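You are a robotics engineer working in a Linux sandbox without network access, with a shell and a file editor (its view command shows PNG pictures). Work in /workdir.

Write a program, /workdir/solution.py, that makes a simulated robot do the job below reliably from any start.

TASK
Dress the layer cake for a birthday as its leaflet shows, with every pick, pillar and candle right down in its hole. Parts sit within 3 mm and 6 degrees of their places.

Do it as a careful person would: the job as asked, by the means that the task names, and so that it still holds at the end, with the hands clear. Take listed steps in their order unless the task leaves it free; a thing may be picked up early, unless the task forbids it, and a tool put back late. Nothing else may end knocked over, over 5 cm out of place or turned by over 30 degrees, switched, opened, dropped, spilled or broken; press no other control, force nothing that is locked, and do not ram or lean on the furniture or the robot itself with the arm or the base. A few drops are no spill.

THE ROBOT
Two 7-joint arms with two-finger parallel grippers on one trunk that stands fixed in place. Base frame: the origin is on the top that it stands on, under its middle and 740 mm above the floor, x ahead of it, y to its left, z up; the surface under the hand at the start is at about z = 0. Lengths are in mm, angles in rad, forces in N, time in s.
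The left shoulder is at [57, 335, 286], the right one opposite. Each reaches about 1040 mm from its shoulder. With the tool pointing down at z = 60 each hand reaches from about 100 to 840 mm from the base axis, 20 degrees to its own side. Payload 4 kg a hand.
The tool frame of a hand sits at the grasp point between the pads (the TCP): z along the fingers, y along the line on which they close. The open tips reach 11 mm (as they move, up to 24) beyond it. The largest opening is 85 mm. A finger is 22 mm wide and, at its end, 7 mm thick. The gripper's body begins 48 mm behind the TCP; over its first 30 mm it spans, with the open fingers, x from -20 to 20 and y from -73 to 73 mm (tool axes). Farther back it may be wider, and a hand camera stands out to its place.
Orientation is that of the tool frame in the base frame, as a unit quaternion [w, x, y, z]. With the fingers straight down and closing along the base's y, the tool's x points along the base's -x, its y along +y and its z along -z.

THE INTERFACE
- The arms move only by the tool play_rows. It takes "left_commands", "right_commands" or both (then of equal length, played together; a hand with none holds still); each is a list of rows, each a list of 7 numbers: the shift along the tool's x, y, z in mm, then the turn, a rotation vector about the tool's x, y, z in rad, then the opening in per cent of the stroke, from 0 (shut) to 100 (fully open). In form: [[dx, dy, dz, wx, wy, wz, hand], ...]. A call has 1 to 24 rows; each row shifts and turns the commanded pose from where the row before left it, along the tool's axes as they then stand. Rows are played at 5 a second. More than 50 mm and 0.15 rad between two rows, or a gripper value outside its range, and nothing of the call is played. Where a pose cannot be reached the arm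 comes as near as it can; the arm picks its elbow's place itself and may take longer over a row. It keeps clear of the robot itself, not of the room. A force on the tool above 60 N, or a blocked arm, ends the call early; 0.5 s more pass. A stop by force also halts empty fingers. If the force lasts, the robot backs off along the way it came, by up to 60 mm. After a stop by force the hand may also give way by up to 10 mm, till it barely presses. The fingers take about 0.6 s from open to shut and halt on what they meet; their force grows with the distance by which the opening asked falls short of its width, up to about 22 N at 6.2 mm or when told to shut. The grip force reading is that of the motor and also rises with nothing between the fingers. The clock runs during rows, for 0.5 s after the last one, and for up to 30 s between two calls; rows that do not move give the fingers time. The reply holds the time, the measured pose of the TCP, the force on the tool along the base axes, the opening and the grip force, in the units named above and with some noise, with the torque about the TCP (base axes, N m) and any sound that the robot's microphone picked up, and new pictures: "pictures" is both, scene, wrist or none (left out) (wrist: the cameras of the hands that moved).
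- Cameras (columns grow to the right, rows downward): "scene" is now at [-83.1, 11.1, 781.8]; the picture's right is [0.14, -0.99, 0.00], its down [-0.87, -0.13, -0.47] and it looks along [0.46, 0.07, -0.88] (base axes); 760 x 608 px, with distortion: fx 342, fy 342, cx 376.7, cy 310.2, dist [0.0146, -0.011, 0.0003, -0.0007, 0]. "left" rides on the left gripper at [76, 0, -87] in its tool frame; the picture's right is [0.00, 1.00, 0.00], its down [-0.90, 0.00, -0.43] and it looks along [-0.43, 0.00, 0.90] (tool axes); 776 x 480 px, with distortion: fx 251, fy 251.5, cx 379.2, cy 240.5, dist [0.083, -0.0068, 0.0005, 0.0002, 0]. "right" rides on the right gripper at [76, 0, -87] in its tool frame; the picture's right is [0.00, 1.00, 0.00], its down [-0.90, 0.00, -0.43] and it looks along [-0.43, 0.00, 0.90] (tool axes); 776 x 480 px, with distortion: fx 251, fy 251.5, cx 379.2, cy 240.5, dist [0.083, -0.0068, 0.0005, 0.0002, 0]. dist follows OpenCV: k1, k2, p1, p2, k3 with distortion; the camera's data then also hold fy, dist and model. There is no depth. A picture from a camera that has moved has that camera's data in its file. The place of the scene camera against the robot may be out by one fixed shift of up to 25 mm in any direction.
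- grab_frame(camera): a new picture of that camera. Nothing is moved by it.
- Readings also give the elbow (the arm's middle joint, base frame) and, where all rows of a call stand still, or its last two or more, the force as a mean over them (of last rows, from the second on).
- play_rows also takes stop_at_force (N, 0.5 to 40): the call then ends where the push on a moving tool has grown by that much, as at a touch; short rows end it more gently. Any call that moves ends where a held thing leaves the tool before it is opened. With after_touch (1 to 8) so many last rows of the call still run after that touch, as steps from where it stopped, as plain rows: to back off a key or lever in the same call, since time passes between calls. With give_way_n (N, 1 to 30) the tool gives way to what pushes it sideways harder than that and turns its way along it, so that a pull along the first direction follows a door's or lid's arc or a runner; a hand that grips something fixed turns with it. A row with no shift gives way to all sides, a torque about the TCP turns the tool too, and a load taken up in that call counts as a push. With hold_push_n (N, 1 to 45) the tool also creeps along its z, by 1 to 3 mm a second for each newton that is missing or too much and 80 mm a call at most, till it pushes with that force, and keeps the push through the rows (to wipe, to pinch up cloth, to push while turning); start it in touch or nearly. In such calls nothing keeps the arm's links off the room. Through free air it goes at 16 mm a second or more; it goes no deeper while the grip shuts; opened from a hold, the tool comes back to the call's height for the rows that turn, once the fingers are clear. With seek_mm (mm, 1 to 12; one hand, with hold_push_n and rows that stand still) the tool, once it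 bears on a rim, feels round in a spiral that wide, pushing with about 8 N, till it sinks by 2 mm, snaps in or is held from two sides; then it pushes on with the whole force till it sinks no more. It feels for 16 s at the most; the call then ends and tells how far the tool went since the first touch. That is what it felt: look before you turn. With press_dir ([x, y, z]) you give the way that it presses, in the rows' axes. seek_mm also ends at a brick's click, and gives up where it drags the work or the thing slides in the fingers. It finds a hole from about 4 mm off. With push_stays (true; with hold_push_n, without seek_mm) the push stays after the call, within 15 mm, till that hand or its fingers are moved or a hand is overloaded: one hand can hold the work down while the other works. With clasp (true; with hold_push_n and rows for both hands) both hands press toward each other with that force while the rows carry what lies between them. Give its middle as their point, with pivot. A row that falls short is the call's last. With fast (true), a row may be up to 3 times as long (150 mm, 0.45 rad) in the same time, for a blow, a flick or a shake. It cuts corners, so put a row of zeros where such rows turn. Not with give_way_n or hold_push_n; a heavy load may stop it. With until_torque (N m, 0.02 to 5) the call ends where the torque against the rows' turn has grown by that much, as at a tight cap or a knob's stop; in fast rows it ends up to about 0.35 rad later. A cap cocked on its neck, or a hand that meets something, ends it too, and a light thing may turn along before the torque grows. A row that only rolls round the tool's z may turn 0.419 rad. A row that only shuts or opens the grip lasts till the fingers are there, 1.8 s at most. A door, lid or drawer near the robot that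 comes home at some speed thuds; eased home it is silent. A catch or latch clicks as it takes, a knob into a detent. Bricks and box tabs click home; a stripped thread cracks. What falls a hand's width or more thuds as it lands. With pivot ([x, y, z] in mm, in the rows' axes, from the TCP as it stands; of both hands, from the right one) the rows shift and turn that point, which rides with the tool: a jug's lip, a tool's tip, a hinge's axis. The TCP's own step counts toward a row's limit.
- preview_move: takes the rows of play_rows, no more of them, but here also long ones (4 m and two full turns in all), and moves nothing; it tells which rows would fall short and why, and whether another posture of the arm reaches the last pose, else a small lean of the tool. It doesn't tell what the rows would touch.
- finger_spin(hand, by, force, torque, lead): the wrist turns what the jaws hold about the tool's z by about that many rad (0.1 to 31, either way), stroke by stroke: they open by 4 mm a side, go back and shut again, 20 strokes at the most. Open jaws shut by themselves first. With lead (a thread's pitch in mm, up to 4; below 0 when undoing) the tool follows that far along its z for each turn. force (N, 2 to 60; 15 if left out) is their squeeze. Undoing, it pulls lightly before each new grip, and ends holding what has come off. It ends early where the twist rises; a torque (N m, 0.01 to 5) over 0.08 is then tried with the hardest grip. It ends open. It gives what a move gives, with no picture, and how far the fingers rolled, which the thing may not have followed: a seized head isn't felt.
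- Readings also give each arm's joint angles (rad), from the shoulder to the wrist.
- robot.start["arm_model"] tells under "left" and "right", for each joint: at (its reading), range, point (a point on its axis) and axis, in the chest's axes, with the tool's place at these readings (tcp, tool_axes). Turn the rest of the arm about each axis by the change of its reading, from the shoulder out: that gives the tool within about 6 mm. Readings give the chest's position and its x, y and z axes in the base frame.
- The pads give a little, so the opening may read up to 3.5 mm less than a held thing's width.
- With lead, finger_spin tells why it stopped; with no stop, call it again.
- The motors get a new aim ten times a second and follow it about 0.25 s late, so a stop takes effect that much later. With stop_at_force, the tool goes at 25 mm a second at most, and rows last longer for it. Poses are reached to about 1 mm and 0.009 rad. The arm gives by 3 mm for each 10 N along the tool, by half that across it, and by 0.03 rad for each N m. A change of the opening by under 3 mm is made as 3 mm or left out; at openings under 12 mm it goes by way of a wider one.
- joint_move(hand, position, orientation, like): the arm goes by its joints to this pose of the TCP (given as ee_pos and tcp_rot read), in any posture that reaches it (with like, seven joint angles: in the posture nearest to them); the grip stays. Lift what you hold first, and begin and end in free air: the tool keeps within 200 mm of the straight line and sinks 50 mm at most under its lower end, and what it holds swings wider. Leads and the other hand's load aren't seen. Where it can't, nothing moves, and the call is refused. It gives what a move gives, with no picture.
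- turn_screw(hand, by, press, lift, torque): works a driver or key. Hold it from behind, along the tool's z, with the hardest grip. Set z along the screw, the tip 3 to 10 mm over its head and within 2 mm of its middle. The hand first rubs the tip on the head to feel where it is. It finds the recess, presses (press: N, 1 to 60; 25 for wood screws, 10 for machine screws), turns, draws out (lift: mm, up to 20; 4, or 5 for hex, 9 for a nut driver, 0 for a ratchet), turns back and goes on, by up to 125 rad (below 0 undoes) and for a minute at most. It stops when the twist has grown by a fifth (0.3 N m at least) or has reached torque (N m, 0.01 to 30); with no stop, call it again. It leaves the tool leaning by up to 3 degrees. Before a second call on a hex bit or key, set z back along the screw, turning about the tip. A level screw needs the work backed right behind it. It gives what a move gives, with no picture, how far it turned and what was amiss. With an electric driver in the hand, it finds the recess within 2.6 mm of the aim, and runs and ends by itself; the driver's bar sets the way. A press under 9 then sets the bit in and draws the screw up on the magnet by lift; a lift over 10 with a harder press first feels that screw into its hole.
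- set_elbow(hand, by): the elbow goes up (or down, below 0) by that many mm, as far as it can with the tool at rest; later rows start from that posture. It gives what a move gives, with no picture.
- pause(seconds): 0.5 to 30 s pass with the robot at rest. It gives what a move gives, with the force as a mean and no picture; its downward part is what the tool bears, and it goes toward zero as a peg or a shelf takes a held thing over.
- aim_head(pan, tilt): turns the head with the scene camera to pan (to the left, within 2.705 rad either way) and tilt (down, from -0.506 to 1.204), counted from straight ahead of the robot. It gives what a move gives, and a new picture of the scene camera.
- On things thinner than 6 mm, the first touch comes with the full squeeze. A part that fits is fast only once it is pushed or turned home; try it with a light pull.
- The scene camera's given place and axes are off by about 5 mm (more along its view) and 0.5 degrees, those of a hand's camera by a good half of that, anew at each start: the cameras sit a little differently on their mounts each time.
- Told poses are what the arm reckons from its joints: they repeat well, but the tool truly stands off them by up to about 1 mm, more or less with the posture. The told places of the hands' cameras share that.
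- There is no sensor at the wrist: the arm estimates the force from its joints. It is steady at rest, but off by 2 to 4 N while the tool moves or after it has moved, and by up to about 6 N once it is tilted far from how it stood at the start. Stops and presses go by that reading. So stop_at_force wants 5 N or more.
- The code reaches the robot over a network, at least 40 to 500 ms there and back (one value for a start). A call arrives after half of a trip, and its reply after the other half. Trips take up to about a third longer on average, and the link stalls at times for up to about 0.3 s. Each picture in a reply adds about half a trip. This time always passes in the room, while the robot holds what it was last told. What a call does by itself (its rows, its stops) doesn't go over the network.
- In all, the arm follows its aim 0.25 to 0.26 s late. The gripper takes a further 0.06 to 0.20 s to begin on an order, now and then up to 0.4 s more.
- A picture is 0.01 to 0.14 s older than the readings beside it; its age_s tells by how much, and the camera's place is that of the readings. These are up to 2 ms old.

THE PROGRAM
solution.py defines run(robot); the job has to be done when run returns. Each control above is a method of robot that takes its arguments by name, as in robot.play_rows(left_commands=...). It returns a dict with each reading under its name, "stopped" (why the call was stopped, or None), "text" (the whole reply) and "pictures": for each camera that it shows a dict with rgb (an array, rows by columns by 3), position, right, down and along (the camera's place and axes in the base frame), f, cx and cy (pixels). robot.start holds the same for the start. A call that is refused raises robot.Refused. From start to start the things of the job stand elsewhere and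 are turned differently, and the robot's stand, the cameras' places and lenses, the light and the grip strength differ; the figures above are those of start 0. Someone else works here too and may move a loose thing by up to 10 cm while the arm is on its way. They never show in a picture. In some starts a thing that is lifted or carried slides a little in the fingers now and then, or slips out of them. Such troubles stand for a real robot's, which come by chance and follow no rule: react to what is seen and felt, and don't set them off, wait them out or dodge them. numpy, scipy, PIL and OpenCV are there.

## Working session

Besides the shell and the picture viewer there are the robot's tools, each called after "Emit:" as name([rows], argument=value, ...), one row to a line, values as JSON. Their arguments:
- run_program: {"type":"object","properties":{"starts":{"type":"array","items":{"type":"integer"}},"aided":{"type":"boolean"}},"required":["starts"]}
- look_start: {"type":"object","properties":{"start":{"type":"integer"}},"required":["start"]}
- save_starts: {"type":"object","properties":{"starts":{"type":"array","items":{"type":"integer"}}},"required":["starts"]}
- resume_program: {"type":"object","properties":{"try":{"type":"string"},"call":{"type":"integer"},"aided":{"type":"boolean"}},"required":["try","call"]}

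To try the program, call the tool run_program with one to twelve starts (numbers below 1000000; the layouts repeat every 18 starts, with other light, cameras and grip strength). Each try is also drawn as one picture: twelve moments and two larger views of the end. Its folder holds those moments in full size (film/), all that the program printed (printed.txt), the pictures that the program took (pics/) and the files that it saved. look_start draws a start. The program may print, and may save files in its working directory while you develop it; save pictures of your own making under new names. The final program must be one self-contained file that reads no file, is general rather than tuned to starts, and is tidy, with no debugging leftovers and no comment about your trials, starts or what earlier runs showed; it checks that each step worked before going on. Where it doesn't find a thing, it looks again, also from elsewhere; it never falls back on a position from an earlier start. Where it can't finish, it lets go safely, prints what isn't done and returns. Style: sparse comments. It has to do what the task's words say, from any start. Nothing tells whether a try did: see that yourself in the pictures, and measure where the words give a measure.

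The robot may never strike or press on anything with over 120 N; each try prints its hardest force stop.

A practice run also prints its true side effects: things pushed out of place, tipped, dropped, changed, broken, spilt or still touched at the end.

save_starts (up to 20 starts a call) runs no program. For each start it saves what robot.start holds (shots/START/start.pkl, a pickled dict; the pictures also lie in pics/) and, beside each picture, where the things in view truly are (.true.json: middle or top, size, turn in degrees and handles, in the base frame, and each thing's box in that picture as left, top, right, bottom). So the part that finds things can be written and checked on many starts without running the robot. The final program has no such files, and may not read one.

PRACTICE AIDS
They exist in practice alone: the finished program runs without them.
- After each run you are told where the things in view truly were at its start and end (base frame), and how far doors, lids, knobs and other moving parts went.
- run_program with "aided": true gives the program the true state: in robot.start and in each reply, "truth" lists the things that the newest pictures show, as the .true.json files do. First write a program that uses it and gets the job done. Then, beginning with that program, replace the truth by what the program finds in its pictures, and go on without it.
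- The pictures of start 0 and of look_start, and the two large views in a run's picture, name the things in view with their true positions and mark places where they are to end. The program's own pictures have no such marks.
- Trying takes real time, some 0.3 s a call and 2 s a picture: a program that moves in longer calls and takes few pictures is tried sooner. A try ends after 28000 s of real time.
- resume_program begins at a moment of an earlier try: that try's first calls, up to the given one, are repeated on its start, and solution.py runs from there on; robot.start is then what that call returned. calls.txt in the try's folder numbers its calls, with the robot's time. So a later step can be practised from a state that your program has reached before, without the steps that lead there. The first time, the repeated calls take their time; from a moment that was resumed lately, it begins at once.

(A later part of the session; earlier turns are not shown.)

```bash
cd /workdir && cat src/c_things.py src/d_view.py
```

```text
# ---------------------------------------------------------------- the things

class Solid:
    """A box, or a cylinder about its z, that the hands must keep clear of."""

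    def __init__(self, pose, half, is_round=False):
        self.pose, self.half, self.is_round = pose, np.array(half, float), is_round
        rim = lathe((-half[2], half[0]), (half[2], half[0])) if is_round else corners(-self.half, self.half)
        self.skin = apply(pose, rim)

    def distance(self, points, pose):
        local = np.abs(apply(inv(pose @ self.pose), points))
        if self.is_round:
            local[:, 0], local[:, 1] = np.hypot(local[:, 0], local[:, 1]), -1e3
        local -= self.half
        return np.sqrt((np.maximum(local, 0) ** 2).sum(1)) + np.minimum(local.max(1), 0)


def block(low, high, pose=np.eye(4)):
    return Solid(pose @ shift(np.add(low, high) / 2), np.subtract(high, low) / 2)


def rod(low, high, radius, pose=np.eye(4)):
    return Solid(pose @ shift(Z * (low + high) / 2), (radius, radius, (high - low) / 2), True)


def ring(z, radius, sides=24, centre=(0, 0, 0), phase=0.0):
    return heading(phase + np.arange(sides) * 2 * np.pi / sides) * radius + Z * z + centre


def lathe(*profile, sides=24):
    return np.vstack([ring(z, radius, sides) for z, radius in profile])


def corners(low, high):
    return stack(*combos(*zip(low, high)))


def grid(xs, ys, zs):
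    return stack(*combos(xs, ys, zs))


class Kind:
    """A sort of thing, in its own frame.

    hulls are the convex pieces of its outline and marks are flat outlines that face up, each with
    its colour; dots are points with the colour that shows there and the weight of that."""

    def __init__(self, name, solids, hulls=(), marks=(), dots=(), symmetry=0):
        self.name, self.solids, self.hulls, self.marks, self.dots = name, solids, hulls, marks, dots
        self.symmetry = symmetry
        points = np.vstack([solid.skin for solid in solids])
        self.bounds = block(points.min(0), points.max(0))
        self.centre, self.radius = self.bounds.pose[:3, 3], norm(self.bounds.half)
        skin = np.vstack([points for points, _ in hulls]) if hulls else points
        skin = skin[np.unique(np.round(skin / 6), axis=0, return_index=True)[1]]
        self.balls = np.c_[skin, np.ones(len(skin))]


def rack(x, y, z):
    edge = np.vstack([grid((-1, 1), np.linspace(-1, 1, 7), 0), grid(np.linspace(-1, 1, 7), (-1, 1), 0)])
    return Kind("rack", [block((-x, -y, 0), (x, y, z))], [(corners((-x, -y, 0), (x, y, z)), "tan")],
                dots=[(edge * [x - 5, y - 5, 0] + Z * level, "tan", 0.5) for level in (5, z)]
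                + [(edge * [x + 12, y + 12, 0] + Z * z, "tan", -0.5)], symmetry=2)


CAKE_TOP, PLATE_TOP, HEX_TOP = 78.0, 13.5, 36.0
BEE_HOLES = ring(CAKE_TOP, 92, 6, phase=np.pi / 6)
PILLAR_HOLES = ring(CAKE_TOP, 46, 3)
CELLS = ring(PLATE_TOP, 42, 3)
BEE_BODY = shift(39 * Z) @ turn("y", np.pi / 2)
FACE = turn("y", rad(33.6))

CAKE = Kind("cake", [rod(0, CAKE_TOP, 110), rod(0, 4, 125)], [(lathe((4, 110), (CAKE_TOP, 110), sides=72), "tan")],
            [(ring(0, 6.4, centre=c), "white") for c in BEE_HOLES]
            + [(ring(0, 10.4, centre=c), "white") for c in PILLAR_HOLES],
            [(lathe((CAKE_TOP, 20), (CAKE_TOP, 70), (CAKE_TOP, 104), (15, 104)), "tan", 1),
             (ring(CAKE_TOP, 122), "tan", -0.4), (np.vstack([PILLAR_HOLES, BEE_HOLES]), "tan", -0.4)], symmetry=3)
CAKE_SHAPE = Kind("cake", CAKE.solids, CAKE.hulls)
BEE = Kind("bee", [rod(0, 26, 2), rod(26, 32, 4.5), rod(-14, 14, 8, BEE_BODY), block((-5, -8, 45), (5, 8, 50))],
           [(lathe((0, 0.8), (4.5, 2), (26, 2)), "white"), (lathe((26, 4.5), (32, 4.5)), "white"),
            (apply(BEE_BODY, lathe((-14, 4), (-10.7, 6.3), (-5, 7.8), (0, 8), (5, 7.8), (10.7, 6.3), (14, 4))), "bee"),
            (lathe((46, 7.5), (50, 7.5), sides=12), None)],
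           dots=[(apply(BEE_BODY, lathe((-9, 4), (0, 5), (9, 4), sides=4)), "bee", 1),
                 (grid(0, 0, np.arange(3, 30, 2.5)), "white", 1)], symmetry=2)
HOLDER = Kind("holder", [rod(0, 18, 2), rod(18, 33, 8.3)],
              [(lathe((0, 0.8), (4, 2), (18, 2)), "white"), (lathe((18, 6.5), (21, 7.5), (30, 7.5)), "white"),
               (lathe((30, 7.5), (33, 9)), "white")], [(ring(33, 4.4), "dark")],
              [(lathe((20.5, 5), (26, 5), (31, 6), sides=6), "white", 1.2), (grid(0, 0, np.arange(3, 18, 2)), "white", 0.8)])
PILLAR = Kind("pillar", [rod(0, 35, 6), rod(35, 41, 11), rod(41, 81, 8), rod(81, 86, 11)],
              [(lathe((0, 3), (7, 6), (35, 6)), "white"), (lathe((35, 11), (39.5, 11), (42, 8)), "white"),
               (lathe((42, 8), (79, 8)), "white"), (lathe((79, 8), (83, 11), (86, 11)), "white")],
              [(ring(86, 4.7), "dark")],
              [(lathe((4, 1), (14, 3), (25, 3), (37.5, 8), (50, 5.5), (62, 5.5), (74, 5.5), (84, 8), sides=6), "white", 2)])
CANDLE = Kind("candle", [rod(0, 59, 4)], [(lathe((0, 3.5), (1, 4), (48, 4), (54, 1.5)), "blue")],
              dots=[(lathe(*[(z, 2) for z in range(2, 51, 6)], sides=3), "blue", 2)])
HIVE = Kind("hive", [rod(0, 40, 16)], [(lathe((0, 15), (8, 16), (20, 15), (30, 11), (37, 5.5), (40, 1)), "orange")],
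            dots=[(lathe((3, 12), (20, 12), (35, 3), sides=8), "hive", 2)])
HEXAGON = Kind("hexagon cake", [block((-14.5, -25, 0), (14.5, 25, HEX_TOP), turn("z", a)) for a in rad([0, 60, 120])],
               [(lathe((0, 28.87), (HEX_TOP, 28.87), sides=6), "tan")], [(ring(HEX_TOP, 2.6), "dark")],
               [(lathe((4, 25), (HEX_TOP, 25), sides=6), "tan", 1), (ring(HEX_TOP, 32, 6, phase=np.pi / 6), "tan", -0.5)],
               symmetry=6)
PLATE = Kind("plate", [rod(0, 18, 77), rod(18, 73, 6)],
             [(lathe((9.5, 77), (PLATE_TOP, 77), sides=60), "orange"), (lathe((PLATE_TOP, 6), (73, 6)), None)],
             [(ring(2.2, 31.2, 6, c), "line") for c in CELLS],
             [(lathe((PLATE_TOP, 72), (PLATE_TOP, 40)), "orange", 1), (ring(PLATE_TOP, 86), "orange", -0.5),
              (np.vstack([ring(2.2, 27, 6, c, np.pi / 6) for c in CELLS]), "line", 1)], symmetry=3)
BIG_RACK, SMALL_RACK = rack(70, 75, 42), rack(40, 70, 28)
LEAFLET = Kind("leaflet", [block((0, -215, 0), (200, 215, 300), FACE), block((225, -3000, 0), (1000, 3000, 2000))],
               [(apply(FACE, corners((0, -210, 0), (0, 210, 297))), "paper")],
               dots=[(apply(FACE, grid(0, (-195, -160, -30, 0, 30, 160, 195), (14, 50, 90))), "paper", 1),
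                     (grid(-16, np.linspace(-200, 200, 9), 0), "table", 0.6),
                     (apply(FACE, grid(0, (-228, 228), (14, 50, 90))), "table", 0.6)], symmetry=1)
TRUNK = Kind("trunk", [rod(0, 45, 50), block((-92, -30, 40), (77, 30, 122)),
                       block((-32, -18, 0), (32, 18, 550), shift((-17, 0, 115)) @ turn("y", rad(-15)))]
             + [rod(0, 240, 50, shift((60, 330 * side, 0))) for side in (-1, 1)])
HEAD = Kind("head", [block((-240, -110, 630), (-20, 110, 870))])


class Thing:
    def __init__(self, kind, pose):
        self.kind, self.pose = kind, pose
        self.placed = False
        self.views = []

    @property
    def centre(self):
        return apply(self.pose, self.kind.centre[None])[0]


def distance(points, things, radii=0.0, far=60.0):
    """How far balls are from the nearest of the things, up to far."""
    flat = points.reshape(-1, 3)
    radii = np.broadcast_to(radii, points.shape[:-1]).ravel()
    gaps = np.full(len(flat), far)
    for thing in things:
        square = ((flat - thing.centre) ** 2).sum(1)
        near = np.flatnonzero(square < (thing.kind.radius + far + radii) ** 2)
        if len(near):
            gap = np.min([solid.distance(flat[near], thing.pose) for solid in thing.kind.solids], 0)
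            gaps[near] = np.minimum(gaps[near], gap - radii[near])
    return gaps.reshape(points.shape[:-1])


def room(balls, things, far=60.0):
    return distance(balls[..., :3], things, balls[..., 3], far).min(-1)


def height(balls):
    return (balls[..., 2] - balls[..., 3]).min(-1)


# ---------------------------------------------------------------- pictures

def ramp(value, low, high):
    return np.clip((value - low) / (high - low), 0, 1)


def chroma(rgb):
    logs = np.log(rgb + 12)
    return logs[..., 0] - logs[..., 1], logs[..., 1] - logs[..., 2]


def lookup(image, pixels):
    flat = pixels.reshape(-1, 2).astype(np.float32)
    padded = np.resize(flat, (len(flat) // 1000 + 1, 1000, 2))
    values = cv2.remap(image, padded, None, cv2.INTER_LINEAR, borderMode=cv2.BORDER_REPLICATE)
    return values.reshape((-1,) + image.shape[2:])[:len(flat)].reshape(pixels.shape[:-1] + image.shape[2:])


class Camera:
    """What has been learnt about a camera: how it sits on its mount, and its colour cast."""

    def __init__(self, name):
        self.name, self.mount, self.gain = name, np.eye(4), None
        self.doubt = 15.0 if name == "scene" else 3.0


class View:
    def __init__(self, camera, picture, arms):
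        self.camera, self.raw = camera, picture["rgb"]
        self.told = frame(np.array(picture["position"], float), picture["along"], np.array(picture["right"], float))
        self.focal = np.array([picture["f"], picture.get("fy", picture["f"])])
        self.middle = np.array([picture["cx"], picture["cy"]])
        self.lens = np.array(picture.get("dist", np.zeros(5)), float)
        self.size = np.array(self.raw.shape[1::-1])
        self.tools = {arm.name: arm.pose for arm in arms}
        self.robot = np.vstack([np.vstack([place_balls(arm.pose, hand_balls(round(arm.width))),
                                           limb_balls(arm.q, arm.side)]) for arm in arms])
        self.robot = self.robot[norm(self.robot[:, :3] - self.eye) > self.robot[:, 3] + 6]
        if camera.gain is None:
            camera.gain = self.grey_balance()

    @property
    def pose(self):
        return self.told @ self.camera.mount

    @property
    def eye(self):
        return self.pose[:3, 3]

    def local(self, points):
        pose = self.pose
        return (points - pose[:3, 3]) @ pose[:3, :3]

    def project(self, points):
        return self.pixels(self.local(points))

    def pixels(self, local):
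        depth = np.maximum(local[..., 2], 1.0)
        x, y = local[..., 0] / depth, local[..., 1] / depth
        k1, k2, p1, p2, k3 = self.lens
        square = np.minimum(x * x + y * y, 6)
        radial = 1 + square * (k1 + square * (k2 + square * k3))
        return stack(x * radial + 2 * p1 * x * y + p2 * (square + 2 * x * x),
                     y * radial + 2 * p2 * x * y + p1 * (square + 2 * y * y)) * self.focal + self.middle

    def scale(self, points):
        """Pixels to the mm."""
        return self.focal[0] / norm(points - self.eye)

    def frames(self, pixels):
        return (np.abs(pixels - self.size / 2) < self.size / 2 - 5).all(-1)

    def shows(self, points, things):
        """Which points are in the picture with neither the robot nor one of the things in front."""
        ray, far = unit(points - self.eye), norm(points - self.eye)
        centres = self.robot[:, :3] - self.eye
        along = np.clip(ray @ centres.T, 0, far[:, None] - 3)
        miss = (centres ** 2).sum(1) - 2 * along * (ray @ centres.T) + along ** 2
        seen = self.frames(self.project(points)) & (miss > (self.robot[:, 3] + 0.5) ** 2).all(1)
        back = np.minimum(2.5 + np.geomspace(2, 420, 26) - 2, far[seen, None] - 130).clip(2.5)
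        probes = points[seen, None] - ray[seen, None] * back[..., None]
        seen[seen] = (distance(probes, things, far=1.0) > 0).all(1)
        return seen

    def grey_balance(self):
        """Gains that make the table's top grey; it is what most of the picture shows around the robot."""
        pixels = self.project(stack(*combos(np.arange(0, 520, 8), np.arange(-500, 500, 8)), 0))
        colours = lookup(cv2.blur(self.raw, (3, 3)), pixels[self.frames(pixels)]).astype(float)
        colours = colours[colours.max(1) > 60]
        hues = stack(*chroma(colours))
        crowd = (norm(hues[::20, None] - hues) < 0.025).sum(1) * (norm(hues[::20]) < 0.28)
        grey = colours[norm(hues - hues[::20][crowd.argmax()]) < 0.04].mean(0)
        return (grey.mean() / grey).astype(np.float32)

    def rgb(self):
        return cv2.GaussianBlur(self.raw * self.camera.gain, (0, 0), 0.7)

    def colours(self):
        """For each colour, how much each pixel has it, from 0 to 1."""
        red, yellow = chroma(self.rgb)
        green, blue = self.rgb[..., 1], self.rgb[..., 2]
        scale = self.focal[0] / max(self.eye[2], 150)

        def bump(image, operation, size):
            kernel = np.ones((int(size * scale) | 1,) * 2, np.uint8)
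            return cv2.morphologyEx(np.log(image + 12), operation, kernel)

        grey = ramp(red + yellow, 0.5, 0.3) * ramp(red, -0.2, -0.1)
        stripes = ramp(bump(green, cv2.MORPH_BLACKHAT, 9), 0.08, 0.3)
        golden = ramp(yellow, 0.3, 0.55) * ramp(red, 0.42, 0.3) * ramp(yellow - 2 * red, -0.05, 0.15)
        level = np.log(cv2.medianBlur(np.where(grey > 0.5, blue, np.median(blue[grey > 0.5])).clip(0, 255).astype(np.uint8),
                                      min(int(45 * scale), 99) | 1) + 12.0).astype(np.float32)
        return {"tan": ramp(yellow, 0.17, 0.27) * ramp(yellow, 0.9, 0.7) * ramp(red, 0.02, 0.06) * ramp(red, 0.52, 0.44),
                "orange": ramp(yellow, 0.55, 0.8) * ramp(red, 0.16, 0.24),
                "hive": ramp(yellow, 0.5, 0.75) * ramp(red, 0.33, 0.43),
                "bee": ramp(cv2.GaussianBlur(golden, (0, 0), 1.8 * scale), 0.1, 0.45)
                * ramp(cv2.GaussianBlur(stripes, (0, 0), 2.5 * scale), 0.03, 0.2),
                "white": grey * ramp(np.log(self.rgb[..., 0] + 12) - level, 0.03, 0.16),
                "blue": ramp(red, -0.1, -0.3),
                "line": stripes,
                "paper": ramp(red + yellow, 0.04, 0.09) * ramp(red + yellow, 0.3, 0.2),
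                "table": ramp(red + yellow, 0.09, 0.04) * ramp(green, 40, 70)}

    def cover(self, things, margin=2.0):
        """Where the picture shows neither the robot nor one of the things."""
        free = np.zeros(self.raw.shape[:2], np.uint8)
        free[4:-4, 4:-4] = 1
        shapes = [apply(t.pose, s.skin) for t in things for s in t.kind.solids if s.half.max() < 500]
        sphere = np.vstack([ring(np.sin(a), np.cos(a), 8) for a in (-1.1, -0.4, 0.4, 1.1)])
        for points in shapes + [ball[:3] + sphere * (ball[3] + 1) for ball in self.robot]:
            local = self.local(points)
            local = local[local[:, 2] > 10]
            if len(local) > 3 and (norm(local[:, :2]) < 2.5 * local[:, 2]).any():
                hull = cv2.convexHull(self.pixels(local).clip(-3e4, 3e4).round().astype(np.int32))
                cv2.fillConvexPoly(free, hull, 0)
        size = int(2 * margin * self.focal[0] / max(self.eye[2], 150)) | 1
        return cv2.erode(free, np.ones((size, size), np.uint8)).astype(np.float32)


# ---------------------------------------------------------------- fitting a thing to pictures

# The mix of red, green and blue in which each colour is brighter than what lies around it.
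CONTRAST = {"white": (0.1, 0.2, 0.7), "dark": (-0.4, -0.4, -0.2), "tan": (0.5, 0, -0.7), "orange": (0.4, 0, -0.8),
            "bee": (0, -0.1, -0.9), "blue": (-0.9, -0.1, 0.1), "paper": (0.8, 0.2, -0.3), "line": (-0.5, -0.5, 0)}
RIM_COLOURS = list(CONTRAST)


def outline(kind, pose, view, things):
    """The visible points on a thing's outline: own frame, normals in the picture, colours."""
    eye = apply(inv(pose), view.eye[None])[0]
    marks = [(points, colour) for points, colour in kind.marks if unit(eye - points[0])[2] > 0.35]
    rims = []
    for points, colour in [*kind.hulls, *marks]:
        local = view.local(apply(pose, points))
        if local[:, 2].min() < 15:
            return np.zeros((0, 3)), np.zeros((0, 2)), np.zeros(0, int)
        flat = local[:, :2] / local[:, 2:] * view.focal
        order = cv2.convexHull(flat.astype(np.float32), returnPoints=False)[:, 0]
        order = np.append(order, order[0])
        along = np.diff(flat[order], axis=0)
        rims.append((points[order], flat[order], unit(along[:, ::-1] * [1, -1]), np.cumsum(np.r_[0, norm(along)]), colour))
    found = []
    for index, (points, flat, _, length, colour) in enumerate(rims):
        count = int(np.clip(length[-1] / 2.5, 8, 110))
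        at = np.interp((np.arange(count) + 0.5) * length[-1] / count, length, np.arange(len(length)))
        side, part = at.astype(int), (at % 1)[:, None]
        here = flat[side] + part * (flat[side + 1] - flat[side])
        keep = np.full(count, colour is not None)
        for other, (_, rim, normals, _, tint) in enumerate(rims[:len(kind.hulls)]):
            if other != index and (index < len(kind.hulls) or tint is None):
                keep &= (here @ normals.T - (rim[:-1] * normals).sum(1)).max(1) > 0.7
        step = (points[side + 1] - points[side])[keep]
        found.append((points[side][keep] + part[keep] * step, unit(step),
                      np.full(keep.sum(), RIM_COLOURS.index(colour or "white"))))
    points, steps, colours = map(np.concatenate, zip(*found))
    seen = view.shows(apply(pose, points), things)
    points, steps = points[seen], steps[seen]
    along = view.project(apply(pose, points + 0.2 * steps)) - view.project(apply(pose, points))
    return points, unit(along[:, ::-1] * [1, -1]), colours[seen]


def find_edges(view, pixels, normals, colours, span):
    """How far along its normal each point's edge lies, in pixels, and how clear it is, from 0 to 1."""
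    offsets = np.arange(-span - 2, span + 2.1, 0.5)
    profile = lookup(view.rgb, pixels[:, None] + normals[:, None] * offsets[:, None])
    own = (profile * np.array(list(CONTRAST.values()))[colours, None]).sum(-1)
    response = np.maximum(own[:, 2:-4] - own[:, 4:-2], 0.3 * norm(profile[:, 2:-4] - profile[:, 4:-2]))
    lines = colours == RIM_COLOURS.index("line")
    response[lines] = (own[:, 3:-3] - (own[:, :-6] + own[:, 6:]) / 2)[lines].clip(0)
    offsets, rows = offsets[3:-3], np.arange(len(pixels))
    before, here, after = response[:, :-2], response[:, 1:-1], response[:, 2:]
    peaks = np.where((here >= before) & (here > after), here, 0)
    best = (np.sqrt(peaks) * np.exp(-(offsets[1:-1] / span) ** 2)).argmax(1)
    before, here, after = before[rows, best], here[rows, best], after[rows, best]
    offset = offsets[best + 1] + 0.25 * ((after - before) / np.maximum(2 * here - before - after, 1e-3)).clip(-1, 1)
    strength = (peaks[rows, best] / (0.035 * (profile.mean((1, 2)) + 25))) ** 2
    return offset, strength / (1 + strength)


def fit(kind, pose, views, things, doubt, carrier=None, spans=(5, 4, 3, 2, 1.2, 0.8)):
    """Moves a pose till the outline lies on the edges in the views.

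    doubt holds how far each of the pose's shifts and turns may be off, along its own axes. With a
    carrier, the pose is that in this hand. Returns the pose, the share of the outline that
    is matched, and how many points that rests on."""
    middle = shift(kind.centre)
    prior = pose @ middle
    carriers = [view.tools[carrier.name] if carrier else np.eye(4) for view in views]
    slips = np.zeros((len(views), 3))
    slip_doubt = np.repeat([0.1 if carrier and view.camera.name == carrier.name else view.camera.doubt
                            for view in views], 3)
    stiffness = np.diag(1 / np.concatenate([doubt, slip_doubt]) ** 2)
    matched = count = 0
    for span in spans:
        square = stiffness.copy()
        force = -stiffness @ np.concatenate([untwist(inv(prior) @ pose @ middle), slips.ravel()])
        matched = count = 0
        for i, view in enumerate(views):
            world = shift(slips[i]) @ carriers[i] @ pose
            points, normals, colours = outline(kind, world, view, things)
            if len(points) < 6:
                continue
            places = apply(world, points)
            pixels = view.project(places)
            scale = view.scale(places.mean(0))
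            reach = max(span * scale, 1.5)
            offset, clear = find_edges(view, pixels, normals, colours, reach)
            slope = np.einsum("knp,np->nk", view.project(places + 0.1 * np.eye(3)[:, None]) - pixels, normals) / 0.1
            own = slope @ world[:3, :3]
            jacobian = np.zeros((len(points), len(square)))
            jacobian[:, :3], jacobian[:, 3:6] = own, np.cross(points - kind.centre, own)
            jacobian[:, 6 + 3 * i:9 + 3 * i] = slope
            weight = clear / (1 + (offset / (0.4 * reach)) ** 2) / (0.5 + 0.3 * reach) ** 2
            square += jacobian.T @ (jacobian * weight[:, None])
            force += jacobian.T @ (weight * offset)
            matched += (clear * np.exp(-(offset / (0.7 + 0.35 * scale)) ** 2)).sum()
            count += len(points)
        step = np.linalg.solve(square, force)
        pose = pose @ middle @ twist(step[:6]) @ inv(middle)
        slips += step[6:].reshape(-1, 3)
    return pose, matched / max(count, 1), count


def standing(doubt, turning=0.3):
    return np.array([doubt, doubt, 0.3, 0.002, 0.002, turning])


def loose(doubt, turning):
    return np.array([doubt] * 3 + [turning] * 3)


class Evidence:
    """What some views tell about the places that the known things leave free."""

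    def __init__(self, views, things):
        self.views, self.free = views, [view.cover(things) for view in views]

    def sharpness(self, points):
        """For each view, the pixels to the mm with which it shows each point."""
        sharp = []
        for view, free in zip(self.views, self.free):
            local = view.local(points)
            steep = ramp(unit(view.eye - points)[..., 2], 0.3, 0.75)
            sharp.append(lookup(free, view.pixels(local)) * view.scale(points) * steep * (local[..., 2] > 20))
        return np.array(sharp)

    def vote(self, dots, poses, most=99):
        """How well the colours speak for each of the poses."""
        middles = poses[:, :3, 3]
        weights = self.sharpness(np.vstack([apply(poses[::len(poses) // 20 + 1], d[0]).reshape(-1, 3) for d in dots])).mean(1)
        total, trust = np.zeros(len(middles)), 1e-6
        for i in np.argsort(-weights)[:most]:
            view = self.views[i]
            for points, colour, weight in dots:
                signed = (2 * view.colours[colour] - 1) * self.free[i]
                total += weights[i] * weight * lookup(signed, view.project(apply(poses, points))).mean(1)
            trust += weights[i]
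        return total / trust / sum(abs(d[2]) for d in dots)

    def share(self, colour, level, floor):
        """A map of how much of a colour shows at some height over a floor."""
        points = floor.points + level * Z
        weights = self.sharpness(points) ** 2
        total = sum(w * lookup(view.colours[colour], view.project(points)) for w, view in zip(weights, self.views))
        return floor.picture(total / (weights.sum(0) + 0.02))

    def spots(self, colour, radius, level, floor):
        """The middles of the patches of a colour, best first."""
        share = cv2.GaussianBlur(self.share(colour, level, floor), (0, 0), 0.6 * radius / floor.step)
        peaks = (share == ndimage.maximum_filter(share, int(2 * radius / floor.step) + 1))[floor.inside]
        share = share[floor.inside]
        peaks = np.flatnonzero(peaks & (share > 0.13))
        return floor.points[peaks[np.argsort(-share[peaks])]] + level * Z


class Floor:
    """A grid over a level surface on which things may lie."""
    step = 3.0

    def __init__(self, level, holds):
        cells = stack(*np.meshgrid(np.arange(-260, 760, self.step), np.arange(-720, 720, self.step)), level)
        self.level, self.inside = level, holds(cells)
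        self.points = cells[self.inside]

    def picture(self, values):
        image = np.zeros(self.inside.shape, np.float32)
        image[self.inside] = values
        return image


# For each kind: the colour, radius and own place of the patch by which it is spotted,
# how far off that may be, and the tilts and rolls in which it can rest.
SPOTTING = {
    PLATE: ("orange", 70, PLATE_TOP, 21, [(0, 0)]),
    BIG_RACK: ("tan", 65, 42, 36, [(0, 0)]),
    SMALL_RACK: ("tan", 42, 28, 36, [(0, 0)]),
    HEXAGON: ("tan", 24, HEX_TOP, 12, [(0, 0)]),
    HIVE: ("hive", 14, 18, 6, [(0, 0)]),
    BEE: ("bee", 9, 39, 6, [(90, 90), (79, 90), (100, 90), (70, 0), (90, 0), (90, 45), (90, -45), (135, 90), (135, 0),
                            (155, 90), (180, 0)]),
    PILLAR: ("white", 10, 55, 30, [(90, 0)]),
    HOLDER: ("white", 7, 25, 6, [(90, 0), (76, 0), (105, 0), (180, 0)]),
    CANDLE: ("blue", 6, 25, 18, [(90, 0)]),
}


def resting_poses(kind, level):
    """The ways a thing can rest on a surface, with its spotted patch above the origin."""
    _, _, spot, _, rests = SPOTTING[kind]
    poses = []
    for tilt, roll in rests:
        period = 360 if tilt % 180 else 360 / (kind.symmetry or 360)
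        lying = turn("y", rad(tilt)) @ turn("z", rad(roll)) @ shift(-spot * Z)
        lowest = min(apply(lying, solid.skin)[:, 2].min() for solid in kind.solids)
        poses.append(turn("z", rad(np.arange(0, period, min(15, 350 / kind.radius)))) @ shift((level - lowest) * Z) @ lying)
    return np.concatenate(poses)


def usual_doubt(kind, pose, doubt):
    return standing(doubt) if len(SPOTTING[kind][4]) == 1 and pose[2, 2] > 0.99 else loose(doubt, doubt / 20)


def identify(kind, place, level, evidence, things):
    """The best pose of a kind of thing at a spotted patch, and its merit."""
    window = SPOTTING[kind][3]
    steps = np.linspace(-window, window, min(2 * window // 3 + 1, 13))
    poses = (shift(grid(steps, steps, 0) + place * [1, 1, 0])[:, None] @ resting_poses(kind, level)).reshape(-1, 4, 4)
    votes = evidence.vote(kind.dots, poses, 3)
    sharp = evidence.sharpness(place + ring(0, SPOTTING[kind][1], 8)).mean(1)
    views = [evidence.views[i] for i in np.argsort(-sharp)[:4] if sharp[i] > 0.1]
    best = (0, None)
    for _ in range(3):
        pose = poses[votes.argmax()]
        if votes.max() < 0.05 or not views:
            break
        votes[norm(poses[:, :3, 2] - pose[:3, 2]) < 0.5] = -1
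        pose, match, count = fit(kind, pose, views, things, usual_doubt(kind, pose, 4))
        merit = (match + evidence.vote(kind.dots, pose[None], 3)[0]) / 2 * count / (count + 15)
        best = max(best, (merit, pose), key=lambda pair: pair[0])
    return best


def find_ring(view, centre, radius):
    """The pixel at the middle of the white ring round a hole near centre, or None."""
    steps = np.arange(-66, 67) / 3
    across = stack(*np.meshgrid(steps, steps), 0)
    patch = lookup(view.rgb, view.project(centre + across)) @ np.float32([-0.3, 0, 1])
    trim = 66 - int(3 * radius + 6)
    far = norm(across[trim:-trim, trim:-trim])
    match = cv2.matchTemplate(patch, ((far < radius) & (far > radius - 3.3)).astype(np.float32), cv2.TM_CCOEFF_NORMED)
    _, quality, _, corner = cv2.minMaxLoc(match)
    centre = centre + np.append(np.subtract(corner, trim) / 3, 0)
    spokes = ring(0, 1, 48)
    for span in (2.5, 1.5):
        radii = radius + np.linspace(-span, span, 31)
        blue = lookup(view.rgb, view.project(centre + spokes[:, None] * radii[:, None]))[..., 2]
        fall = np.maximum(-np.gradient(blue, axis=1), 0) ** 3 + 1e-9
        edge = fall @ radii / fall.sum(1)
        circle = least_squares(lambda c: spokes[:, :2] @ c[:2] + c[2] - edge, [0, 0, radius], loss="soft_l1", f_scale=0.1)
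        centre, radius = centre + np.append(circle.x[:2], 0), circle.x[2]
    return view.project(centre) if quality > 0.5 and np.abs(circle.fun).mean() < 0.25 else None


def rings_in(view, cake, things):
    """Pairs of a hole's place on the cake and the pixel where it shows."""
    pairs = []
    for holes, radius in ((PILLAR_HOLES, 10.4), (BEE_HOLES, 6.4)):
        for hole, centre in zip(holes, apply(cake, holes)):
            if unit(view.eye - centre)[2] > 0.55 and view.shows(centre + ring(0, radius + 3, 8), things).all():
                pixel = find_ring(view, centre, radius)
                if pixel is not None:
                    pairs.append((hole, pixel))
    return pairs


def calibrate(camera, views, cake, things, doubt):
    """Finds how a camera sits, and with it the cake; doubt is that of both. Returns the cake's pose."""
    for _ in range(2):
        sights = [(view, *map(np.array, zip(*pairs))) for view in views if (pairs := rings_in(view, cake, things))]
        if sum(len(holes) for _, holes, _ in sights) < 3 * len(views):
            raise Trouble(f"the {camera.name} camera does not show the cake's holes")

        def misfit(change):
            camera.mount = twist(change[:6])
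            errors = [(view.project(apply(cake @ twist(change[6:]), holes)) - pixels).ravel() / 0.3
                      for view, holes, pixels in sights]
            return np.concatenate(errors + [change / doubt])

        change = least_squares(misfit, np.zeros(12), x_scale=doubt, loss="soft_l1").x
        misfit(change)
        cake = cake @ twist(change[6:])
    return cake
```

```bash
cd /workdir && cat src/e_arm.py src/f_plan.py src/g_survey.py
```

```text
# ---------------------------------------------------------------- moving an arm

TRAVEL_HEIGHT = 110.0


class Arm:
    def __init__(self, robot, name, things):
        self.robot, self.name, self.things = robot, name, things
        self.side = 1 if name == "left" else -1
        self.other = None
        self.opening = STROKE
        self.held = self.grip = None
        self.random = np.random.default_rng(1)
        self.read(robot.start)
        self.aim = self.pose

    def read(self, reply):
        self.pose = shift(reply[self.name + "_ee_pos"])
        self.pose[:3, :3] = Rotation.from_quat(np.roll(reply[self.name + "_tcp_rot"], -1)).as_matrix()
        self.q = np.array(reply[self.name + "_joint angles"], float)
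        self.width = reply[self.name + "_gripper_width"]
        self.force = np.array(reply[self.name + "_ft_force"], float)
        if self.held:
            self.held.pose = self.pose @ self.grip

    def call(self, control, **arguments):
        try:
            reply = getattr(self.robot, control)(**arguments)
        except self.robot.Refused as refusal:
            raise Trouble(f"{control} was refused: {refusal}") from refusal
        self.read(reply)
        self.other.read(reply)
        return reply

    def hold(self, thing):
        self.held, self.grip = thing, inv(self.pose) @ thing.pose

    def rows(self, poses):
        """The rows through the poses. They count from the last aim, unless the arm is far off that."""
        error = untwist(inv(self.aim) @ self.pose)
        if norm(error[:3]) > 3 or norm(error[3:]) > 0.02:
            self.aim = self.pose
        steps = untwist(inv(np.concatenate([self.aim[None], poses[:-1]])) @ poses)
        self.aim = poses[-1]
        return np.c_[steps, np.full(len(steps), 100 * self.opening / STROKE)].tolist()

    def play(self, poses, **options):
        """Plays a row to each pose; returns why that was stopped, if it was."""
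        rows = self.rows(poses)
        for first in range(0, len(rows), 24):
            stopped = self.call("play_rows", **{self.name + "_commands": rows[first:first + 24]}, **options)["stopped"]
            if stopped:
                self.aim = self.pose
                return stopped
        return None

    def move(self, goal, step=40.0, **options):
        return self.play(line(self.pose, goal, step), **options)

    def settle(self, goal):
        """Moves to a nearby goal and takes out what the tool then stands off it."""
        self.move(goal, 20)
        error = goal[:3, 3] - self.pose[:3, 3]
        if norm(error) > 0.8:
            self.move(shift(error) @ self.aim)
            self.aim = goal

    def stay(self):
        return [0.0] * 6 + [100 * self.opening / STROKE]

    def set_opening(self, width):
        self.opening = float(np.clip(width, 0, STROKE))
        self.call("play_rows", **{self.name + "_commands": [self.stay()] * 2})

    def hand(self, poses, width=None):
        """Balls for the hand and for what it holds."""
        balls = hand_balls(round(self.width if width is None else width))
        if self.held:
            balls = np.vstack([balls, place_balls(self.grip, self.held.kind.balls)])
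        return place_balls(poses, balls)

    def bulk(self, q, width=None):
        return np.concatenate([self.hand(links(q, self.side)[-1], width), limb_balls(q, self.side)], -2)

    def obstacles(self, *but):
        return [t for t in self.things if t not in (self.held, self.other.held) + but]

    def limb_room(self, q):
        """The clearance of the links, also that of the hand from its own upper arm."""
        limbs, hand = limb_balls(q, self.side), self.hand(links(q, self.side)[-1])[..., PAD_BALLS::3, None, :]
        own = norm(hand[..., :3] - limbs[..., None, 8:, :3]) - hand[..., 3] - limbs[..., None, 8:, 3]
        return np.minimum.reduce([room(limbs[..., :12, :], self.obstacles()), height(limbs) - 100, own.min((-1, -2))])

    def free_room(self, q, shared=True):
        """The clearance of the whole arm on its travels; shared counts the other arm in."""
        hand = self.hand(links(q, self.side)[-1])
        gap = np.minimum.reduce([self.limb_room(q), room(hand, self.obstacles()), height(hand) - TRAVEL_HEIGHT + 20])
        return np.minimum(gap, ball_gap(self.bulk(q), self.other.bulk(self.other.q)) - 10) if shared else gap

    def can_follow(self, q, poses):
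        """Whether the joints and links allow the straight ways through the poses."""
        if len(poses) < 2:
            return np.ones(q.shape[:-1], bool)
        path = track(q, self.side, polyline(poses))
        return (slack(path).min(0) > 0.17) & (self.limb_room(path).min(0) > 5)

    def awkwardness(self, poses):
        q = postures(poses, self.side)
        return (strain(q, self.side) + 0.15 * np.abs(q - self.q).max(-1)).min(-1)

    def posture_for(self, poses, shared=False):
        """The best posture at the first of the poses from which the others can be followed."""
        q = postures(poses[0], self.side)
        q = pull(q[slack(q) > 0.17], self.side, poses[0])
        if len(q):
            q = q[(self.free_room(q, shared) > 8) & self.can_follow(q, poses)]
        if not len(q):
            return None
        return q[np.argmin(strain(q, self.side) + 0.3 * norm(q - self.q))]

    def route(self, goal, shared):
        """Postures from here to the goal between which the joints can run evenly."""
        ends = np.array([self.q, goal])
        margin = min(20, self.free_room(ends, shared).min() - 3)
        tools = links(ends, self.side)[-1]
        ways = [ends]
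        for rise in (70, 150, 230):
            high = track(ends, self.side, shift(np.linspace(0, rise, 4)[1:, None, None] * Z) @ tools)[-1]
            ways += [np.array([self.q, *via, goal]) for via in (high[:1], high[1:], high)]
        via = ends.mean(0) + self.random.normal(size=(400, 7)) * np.linspace(0.15, 0.8, 400)[:, None]
        ways += [np.array([self.q, q, goal]) for q in via]
        for way in ways:
            if (slack(way[1:]).min() > 0.15 and self.free_room(way, shared).min() > margin
                    and self.free_room(self.fill(way), shared).min() > margin):
                return way
        return None

    def fill(self, way):
        """Postures along a route, a row apart."""
        fine = np.concatenate([np.linspace(a, b, 60)[1:] for a, b in zip(way, way[1:])])
        tools = links(np.vstack([way[0], fine]), self.side)[-1]
        steps = untwist(inv(tools[:-1]) @ tools[1:])
        length = np.cumsum(np.maximum(norm(steps[:, :3]) / 44, norm(steps[:, 3:]) / 0.13) + 1e-6)
        marks = np.linspace(0, length[-1], int(length[-1]) + 2)[1:]
        return np.column_stack([np.interp(marks, length, joint) for joint in fine.T])

    def travel(self, poses, shared=False):
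        """Goes through free air to the first of the poses, ready to follow the others.

        The other arm makes way, unless shared says that it has to stay."""
        goal = self.posture_for(poses, shared)
        way = None if goal is None else self.route(goal, shared)
        if way is None:
            raise NoWay(f"the {self.name} arm finds no way")
        if not shared:
            ahead = track(goal, self.side, polyline(poses)) if len(poses) > 1 else goal[None]
            self.other.make_way(self.bulk(np.vstack([self.q, self.fill(way), ahead])))
        tools = links(self.fill(way), self.side)[-1]
        tools = np.concatenate([tools[:-1], poses[:1]])
        path = track(self.q, self.side, tools)
        margin = min(12, self.free_room(np.array([self.q, goal])).min() - 6)
        if (slack(path).min() > min(0.17, slack(self.q) - 0.02) and self.free_room(path).min() > margin
                and strain(path[-1], self.side) < strain(goal, self.side) + 0.4 and self.can_follow(path[-1], poses)):
            stopped = self.play(tools)
        else:
            stopped = self.swing(way)
        if stopped or norm(self.pose[:3, 3] - poses[0][:3, 3]) > 15:
            raise Trouble(f"the {self.name} arm did not get there: {stopped}")

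    def try_travel(self, poses, shared=False):
        try:
            self.travel(poses, shared)
        except NoWay:
            return False
        return True

    def swing(self, way):
        for q in way[1:]:
            tool = links(q, self.side)[-1]
            quaternion = np.roll(Rotation.from_matrix(tool[:3, :3]).as_quat(), 1)
            stopped = self.call("joint_move", hand=self.name, position=tool[:3, 3].tolist(),
                                orientation=quaternion.tolist(), like=q.tolist())["stopped"]
            self.aim = tool
            if stopped:
                return stopped
        return self.call("pause", seconds=0.5)["stopped"]

    def make_way(self, swept):
        swept = swept[:, PAD_BALLS:].reshape(-1, 4)
        swept = swept[np.unique(np.round(swept / 20), axis=0, return_index=True)[1]]
        if ball_gap(self.bulk(self.q), swept) > 45:
            return
        bearing, far, z = combos(rad(np.arange(-15, 140, 15.0)) * self.side, (330, 420), (230, 330, 430))
        poses = frame((shoulder(self.side) + heading(bearing) * far[:, None]) * [1, 1, 0] + Z * z[:, None], -Z,
                      self.pose[:3, 0] + 1e-3 * X)
        poses = np.concatenate([poses @ turn("z", a) for a in rad([0, 90, -90])])
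        q = postures(poses, self.side)
        cost = strain(q, self.side) + np.abs(q - self.q).max(-1)
        for i in np.argsort(cost.min(1)):
            if cost[i].min() < 50 and ball_gap(self.bulk(q[i, cost[i].argmin()]), swept) > 70:
                goal = self.posture_for(poses[i:i + 1], True)
                if goal is not None and ball_gap(self.bulk(goal), swept) > 55 and self.try_travel(poses[i:i + 1], True):
                    return
        raise NoWay(f"the {self.name} arm can't make way")


# ---------------------------------------------------------------- choosing grips

# How far above its lower end the finger tips hold a part from the top, and its width there.
TOP_GRIP = {BEE: (33, 16), HOLDER: (21.5, 15), PILLAR: (70, 22), CANDLE: (31, 8),
            HIVE: (5, 32), HEXAGON: (14, 50), PLATE: (40, 12)}
# The stretches of the axis by which a lying part can be taken, and its width there.
STEMS = {BEE: [(4, 26, 4)], HOLDER: [(4, 18, 4), (21, 30, 15)], PILLAR: [(7, 35, 12), (42, 79, 16)],
         CANDLE: [(1, 48, 8)]}


def top_grips(kind):
    """Poses of the tool in the part's frame."""
    level, width = TOP_GRIP[kind]
    count = kind.symmetry if kind in (BEE, HEXAGON) else 24
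    return (turn("z", np.arange(count) * 2 * np.pi / count) @ shift(Z * (level + finger_reach(width)))
            @ turn("y", np.pi))


def receiving_grips(kind, giver):
    """The top grips that the other hand can take while the giver holds the part."""
    grips, width = top_grips(kind), TOP_GRIP[kind][1]
    gaps = [ball_gap(place_balls(grips @ shift(-back * Z), hand_balls(width + extra)), giver)
            for back, extra in ((0, 0), (0, 18), (15, 18))]
    return grips[np.min(gaps, 0) > 1.5]


def side_grips(thing):
    """Poses of the tool across a part's stem, the widths there, and how poor each hold is."""
    base = frame(thing.pose[:3, 3], thing.pose[:3, 2], Z + 1e-3 * X)
    found = []
    for low, high, width in STEMS[thing.kind]:
        roll, pitch, level, depth = combos(rad(np.arange(-180, 180, 10.0)), rad(np.arange(-60, 91, 15.0)),
                                           np.arange(low - 6, high + 1, 2.0), [2.5, 3.5, 4.5, 5.5, 6.5, 8, 10, 13])
        poses = (base @ turn("z", roll) @ shift(level[:, None] * Z) @ turn("y", pitch - np.pi / 2)
                 @ shift((depth - finger_reach(width))[:, None] * Z))
        along = np.arange(low + 0.5, high) - level[:, None]
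        across, behind = along * np.cos(pitch)[:, None], depth[:, None] - along * np.sin(pitch)[:, None]
        contact = ((np.abs(across) < 10) & (behind > 2) & (behind < 35)).sum(1)
        keep = (contact >= 6) & (poses[:, 2, 2] < -0.45)
        poses, contact, depth = poses[keep], contact[keep], depth[keep]
        lowest = height(place_balls(poses, hand_balls(width + 9)[:PAD_BALLS]))
        cost = 8 / contact + 2 / depth + 2 * (1 + poses[:, 2, 2]) + np.abs(poses[:, 2, 1]) + np.maximum(2 - lowest, 0) / 2
        poses, cost = poses[lowest > 0.6], cost[lowest > 0.6]
        others = Thing(Kind("rest", [s for s in thing.kind.solids if s.half[0] > width / 2 + 1] or [rod(-99, -98, 1)]),
                       thing.pose)
        free = np.minimum(*(room(place_balls(poses, hand_balls(width + extra)), [others], 5.0) for extra in (0, 9)))
        found.append((poses[free > 1.2], np.full((free > 1.2).sum(), width), (cost + 1.5 / free.clip(1))[free > 1.2]))
    poses, widths, costs = map(np.concatenate, zip(*found))
    return np.concatenate([poses, poses @ turn("z", np.pi)]), np.tile(widths, 2), np.tile(costs, 2)


def above(arm, pose, width=None, least=40.0):
    """The pose straight above from which the arm can travel."""
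    return shift(Z * max(TRAVEL_HEIGHT + 10 - height(arm.hand(pose, width)), least)) @ pose


def meetings(giver, taker, grips):
    """Poses of both hands at which the taker can get the part from the giver, best first."""
    random = np.random.default_rng(2)
    count = 6000
    parts = twist(np.c_[random.uniform((230, -130, 200), (480, 130, 300), (count, 3)),
                        Rotation.random(count, random).as_rotvec()])
    gives, takes = parts @ inv(giver.grip), parts @ grips[random.integers(len(grips), size=count)]
    keep = ((gives[:, 2, 2] < 0.1) & (takes[:, 2, 2] < 0.1)
            & ((takes[:, 1, 2] - gives[:, 1, 2]) * giver.side > 0.8))
    parts, gives, takes = parts[keep], gives[keep], takes[keep]
    cost = giver.awkwardness(gives) + taker.awkwardness(takes) + parts[:, 2, 3] / 200
    return [(gives[i], takes[i]) for i in np.argsort(cost)[:60]]


# ---------------------------------------------------------------- knowing the table

COUNTS = {PLATE: 1, BIG_RACK: 1, SMALL_RACK: 1, HEXAGON: 3, HIVE: 1, BEE: 6, PILLAR: 3, HOLDER: 3, CANDLE: 3}
RACK_SEATS = {PILLAR: (BIG_RACK, grid((-52, 52), (-55, 0, 55), 7)), CANDLE: (SMALL_RACK, grid((-24, 24), (-50, 0, 50), 6))}
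CAMERA_IN_HAND = frame(np.array([76.4, 0, -86.7]), (-0.4305, 0, 0.9025), Y)


def DEBUG(*a):
    pass


class Survey:
    def __init__(self, robot):
        self.robot = robot
        self.things = [Thing(TRUNK, np.eye(4)), Thing(HEAD, np.eye(4))]
        self.arms = [Arm(robot, name, self.things) for name in ("left", "right")]
        self.arms[0].other, self.arms[1].other = self.arms[::-1]
        self.cameras = {name: Camera(name) for name in ("scene", "left", "right")}
        self.views = [View(camera, robot.start["pictures"][name], self.arms) for name, camera in self.cameras.items()]
        self.cake = self.leaflet = self.table = None

    def all(self, kind):
        return [thing for thing in self.things if thing.kind is kind]

    def around(self, *but):
        """The things that may hide others."""
        return [thing for thing in self.things if thing.kind is not HEAD and thing not in but]

    def add(self, kind, pose):
        self.things.append(Thing(kind, pose))
        return self.things[-1]

    def snap(self, *arms):
        reply = arms[0].call("play_rows", pictures="wrist", **{arm.name + "_commands": [arm.stay()] for arm in arms})
        views = [View(self.cameras[arm.name], reply["pictures"][arm.name], self.arms) for arm in arms]
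        self.views += views
        return views

    def overview(self):
        self.views.append(View(self.cameras["scene"], self.robot.grab_frame(camera="scene")["pictures"]["scene"], self.arms))
        return self.views[-1]

    def look(self, points, far=230, arms=None, slant=20, apart=(), but=(), roll=None):
        """Takes a picture aimed at the first point that shows as many of the points as may be.

        It looks from about slant degrees off the vertical, and from elsewhere than the views in apart."""
        target = points[0]
        lean, bearing, reach = combos(rad([4, 17, 30, 43]), rad(np.arange(0, 360, 30.0)), far * np.array([1, 1.2, 1.45]))
        back = heading(bearing) * np.sin(lean)[:, None] + Z * np.cos(lean)[:, None]
        eyes = target + back * reach[:, None]
        probes = points[:, None] + unit(eyes[:, None] - points)[:, :, None] * np.geomspace(4, 200, 14)[:, None]
        seen = (distance(probes, self.around(*but), far=3.0) > 1).all(-1)
        cost = np.abs(lean - rad(slant)) + 3 * (reach / far - 1) + 3 * ~seen[:, 0]
        for view in apart:
            cost += 6 * np.maximum(0.5 - norm(back - unit(view.eye - target)), 0)
        rolls = rad(np.arange(0, 360, 30.0))
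        cameras = frame(eyes[:, None], -back[:, None], heading(rolls)) @ turn("x", -0.36)
        local = apply(inv(cameras), points)
        framed = (np.abs(local[..., 0]) < 1.1 * local[..., 2]) & (np.abs(local[..., 1] + 0.35 * local[..., 2]) < 0.45 * local[..., 2])
        cost = cost[:, None] - 5 * (framed & seen[:, None]).mean(-1)
        if roll is not None:
            cost = cost + 2 * np.abs(wrap(rolls - roll))
        poses, cost = (cameras @ inv(CAMERA_IN_HAND)).reshape(-1, 4, 4), cost.ravel()
        options = []
        for arm in arms or [arm for arm in self.arms if not arm.held]:
            hand = arm.hand(poses)
            free = np.flatnonzero((height(hand) > TRAVEL_HEIGHT - 10) & (room(hand[:, ::2], arm.obstacles()) > 20))
            options += [(total, arm.name, i) for total, i in zip(cost[free] + 0.6 * arm.awkwardness(poses[free]), free)]
        for total, name, i in sorted(options)[:40]:
            arm = self.arms[name == "right"]
            if total < 20 and arm.try_travel(poses[i:i + 1]):
                return self.snap(arm)[0]
        raise Trouble("there is no place to look from")

    def find_cake(self, view):
        """The cake's pose as one view from above tells it, the height included."""
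        evidence = Evidence([view], self.around(self.cake))
        poses = upright(*combos(np.arange(100, 650, 10.0), np.arange(-450, 450, 10.0), 0, 0))
        pose = poses[evidence.vote(CAKE.dots[:2], poses).argmax()]
        doubt = np.array([20, 20, 20, 0.002, 0.002, 0.3])
        pose = fit(CAKE_SHAPE, pose, [view], self.around(self.cake), doubt, spans=(12, 8, 6, 4, 3))[0]
        fits = [fit(CAKE, pose @ turn("z", yaw), [view], self.around(self.cake), doubt / 4)
                for yaw in rad(np.arange(0, 120, 5.0))]
        return max(fits, key=lambda found: found[1] + len(rings_in(view, found[0], [])) / 9 * (found[1] > 0.45))[:2]

    def find_leaflet(self, views):
        things = self.around(self.leaflet)
        yaw, ahead, aside = combos(rad(np.arange(-84, 85, 4.0)), np.arange(120, 420, 10.0), np.arange(-300, 301, 12.0))
        poses = shift(self.cake.pose[:3, 3]) @ turn("z", yaw) @ shift(stack(ahead, aside, 0))
        votes = Evidence(views, things).vote(LEAFLET.dots, poses, 3)
        return fit(LEAFLET, poses[votes.argmax()], views, things, standing(20), spans=(16, 12, 8, 6, 4, 3))[0], votes.max()

    def shift_scene_camera(self, view, by):
        self.cameras["scene"].mount = shift(by @ view.told[:3, :3]) @ self.cameras["scene"].mount

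    def get_bearings(self):
        """Finds the cake and the leaflet, and calibrates all cameras on the cake's holes."""
        scene = self.views[0]
        pose, match = self.find_cake(scene)
        self.shift_scene_camera(scene, -pose[2, 3] * Z)
        self.cake = self.add(CAKE, shift(-pose[2, 3] * Z) @ pose)
        self.leaflet = self.add(LEAFLET, self.find_leaflet([scene])[0] @ shift(-15 * X))
        first = self.cake.pose
        for arm in self.arms:
            self.calibrate_hand(arm)
        self.shift_scene_camera(scene, self.cake.pose[:3, 3] - first[:3, 3])
        calibrate(scene.camera, [scene], self.cake.pose, [], np.r_[loose(25, 0.006), loose(0.01, 1e-4)])
        scene.camera.doubt = 4.0
        self.leaflet.pose = self.find_leaflet(self.views)[0]
        self.table = self.find_table(self.views)

    def find_table(self, views):
        fixed = [self.things[0], self.leaflet]
        room_floor = Floor(0, lambda cells: (distance(cells + 5 * Z, fixed) > -6) & (norm(cells) < 780))
        grey = Evidence(views, self.around()).share("table", 0, room_floor) > 0.6
        patches, _ = ndimage.label(ndimage.binary_opening(grey, iterations=4))
        sizes = np.bincount(patches.ravel())
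        hull = cv2.convexHull(np.argwhere((patches > 0) & (sizes[patches] > 4000))[:, ::-1].astype(np.int32))
        top = cv2.fillConvexPoly(np.zeros(grey.shape, np.uint8), hull, 1) > 0
        return Floor(0, lambda cells: top & room_floor.inside)

    def missing(self):
        return [kind for kind, count in COUNTS.items() if len(self.all(kind)) < count]

    def find_seated(self, kind, views):
        """Adds the parts that stand in their rack."""
        rack_kind, seats = RACK_SEATS[kind]
        for stand in self.all(rack_kind):
            for seat in apply(stand.pose, seats):
                if len(self.all(kind)) < COUNTS[kind] and all(norm(t.pose[:3, 3] - seat) > 20 for t in self.all(kind)):
                    near = self.best_views(seat + kind.centre, views)
                    pose, match, count = fit(kind, shift(seat), near, self.around(), standing(3, 0.01))
                    top = kind.dots[0][0][kind.dots[0][0][:, 2] > 40]
                    colour = np.mean([lookup(v.colours[kind.dots[0][1]], v.project(apply(pose, top))).mean() for v in near])
                    DEBUG(kind, pose, match, colour, count)
                    if count > 30 and match > 0.3 and colour > 0.3:
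                        self.add(kind, pose).views = near

    def best_views(self, point, views, most=4):
        around = point + np.vstack([np.eye(3), -np.eye(3)]) * 6
        things = [thing for thing in self.around() if norm(thing.centre - point) > 12]
        sharp = np.array([view.shows(around, things).mean() * view.scale(point) for view in views])
        return [views[i] for i in np.argsort(-sharp)[:most] if sharp[i] > 0]

    def find(self, views, floor=None):
        """Adds what the views show of the things that are not known yet."""
        floor = floor or self.table
        for kind in COUNTS:
            if kind in RACK_SEATS and kind in self.missing():
                self.find_seated(kind, views)
            if kind not in self.missing():
                continue
            evidence = Evidence(views, self.around())
            colour, radius, spot, _, rests = SPOTTING[kind]
            level = spot if rests[0][0] == 0 else min(radius, 9)
            places = evidence.spots(colour, radius, level, floor)[:2 * COUNTS[kind] + 4]
            found = [identify(kind, place, floor.level, evidence, self.around()) for place in places]
            for merit, pose in sorted(found, key=lambda pair: -pair[0]):
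                if pose is not None:
                    DEBUG(kind, pose, merit)
                if merit > 0.3 and kind in self.missing():
                    if distance(apply(pose, kind.centre[None]), self.around())[0] > 3:
                        thing = self.add(kind, pose)
                        thing.views = self.best_views(thing.centre, views)

    def calibrate_hand(self, arm):
        views = []
        for far, slant, roll in ((220, 5, 0), (160, 30, 60), (170, 30, 120), (160, 17, 180), (170, 30, 240)):
            top = apply(self.cake.pose, np.vstack([CAKE_TOP * Z, BEE_HOLES]))
            views.append(self.look(top, far, [arm], slant, views, roll=rad(90 + roll * arm.side)))
            if len(views) == 1:
                steps = np.arange(-30, 31, 2.0)
                poses = self.cake.pose @ upright(*combos(steps, steps, 0, rad([0, 60])))
                self.cake.pose = poses[Evidence(views, []).vote(CAKE.dots, poses).argmax()]
        doubt = np.r_[loose(4, 0.007), 20, 20, 0.3, 0.002, 0.002, 0.2]
        cake = calibrate(self.cameras[arm.name], views, self.cake.pose, [], doubt)
        self.cake.pose = upright(cake[0, 3], cake[1, 3], 0, yaw_of(cake))
        self.cameras[arm.name].doubt = 0.7

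    def unseen(self, views):
        """The free places on the table that none of the views shows well."""
        points = self.table.points[::7] + 8 * Z
        points = points[distance(points, self.around()) > 5]
        return points[Evidence(views, self.around()).sharpness(points).max(0) < 0.5]

    def explore(self, views, tried):
        """Looks at the most promising place that the views leave out."""
        points = self.unseen(views)
        things = [thing.centre for thing in self.around() if thing.kind is not LEAFLET]
        weight = 1 / (1 + (norm(points[:, None] - np.array(things)).min(1) / 200) ** 4) / (1 + (norm(points) / 600) ** 6)
        for place in tried:
            weight *= ramp(norm(points - place), 20, 80)
        random = np.random.default_rng(len(tried))
        points = points[random.choice(len(points), 400, p=weight / weight.sum())]
        crowd = (norm(points[:, None] - points) < 150).sum(1)
        tried.append(points[crowd.argmax()])
        return self.look(np.vstack([tried[-1], points[:150]]), 300, slant=10)
```

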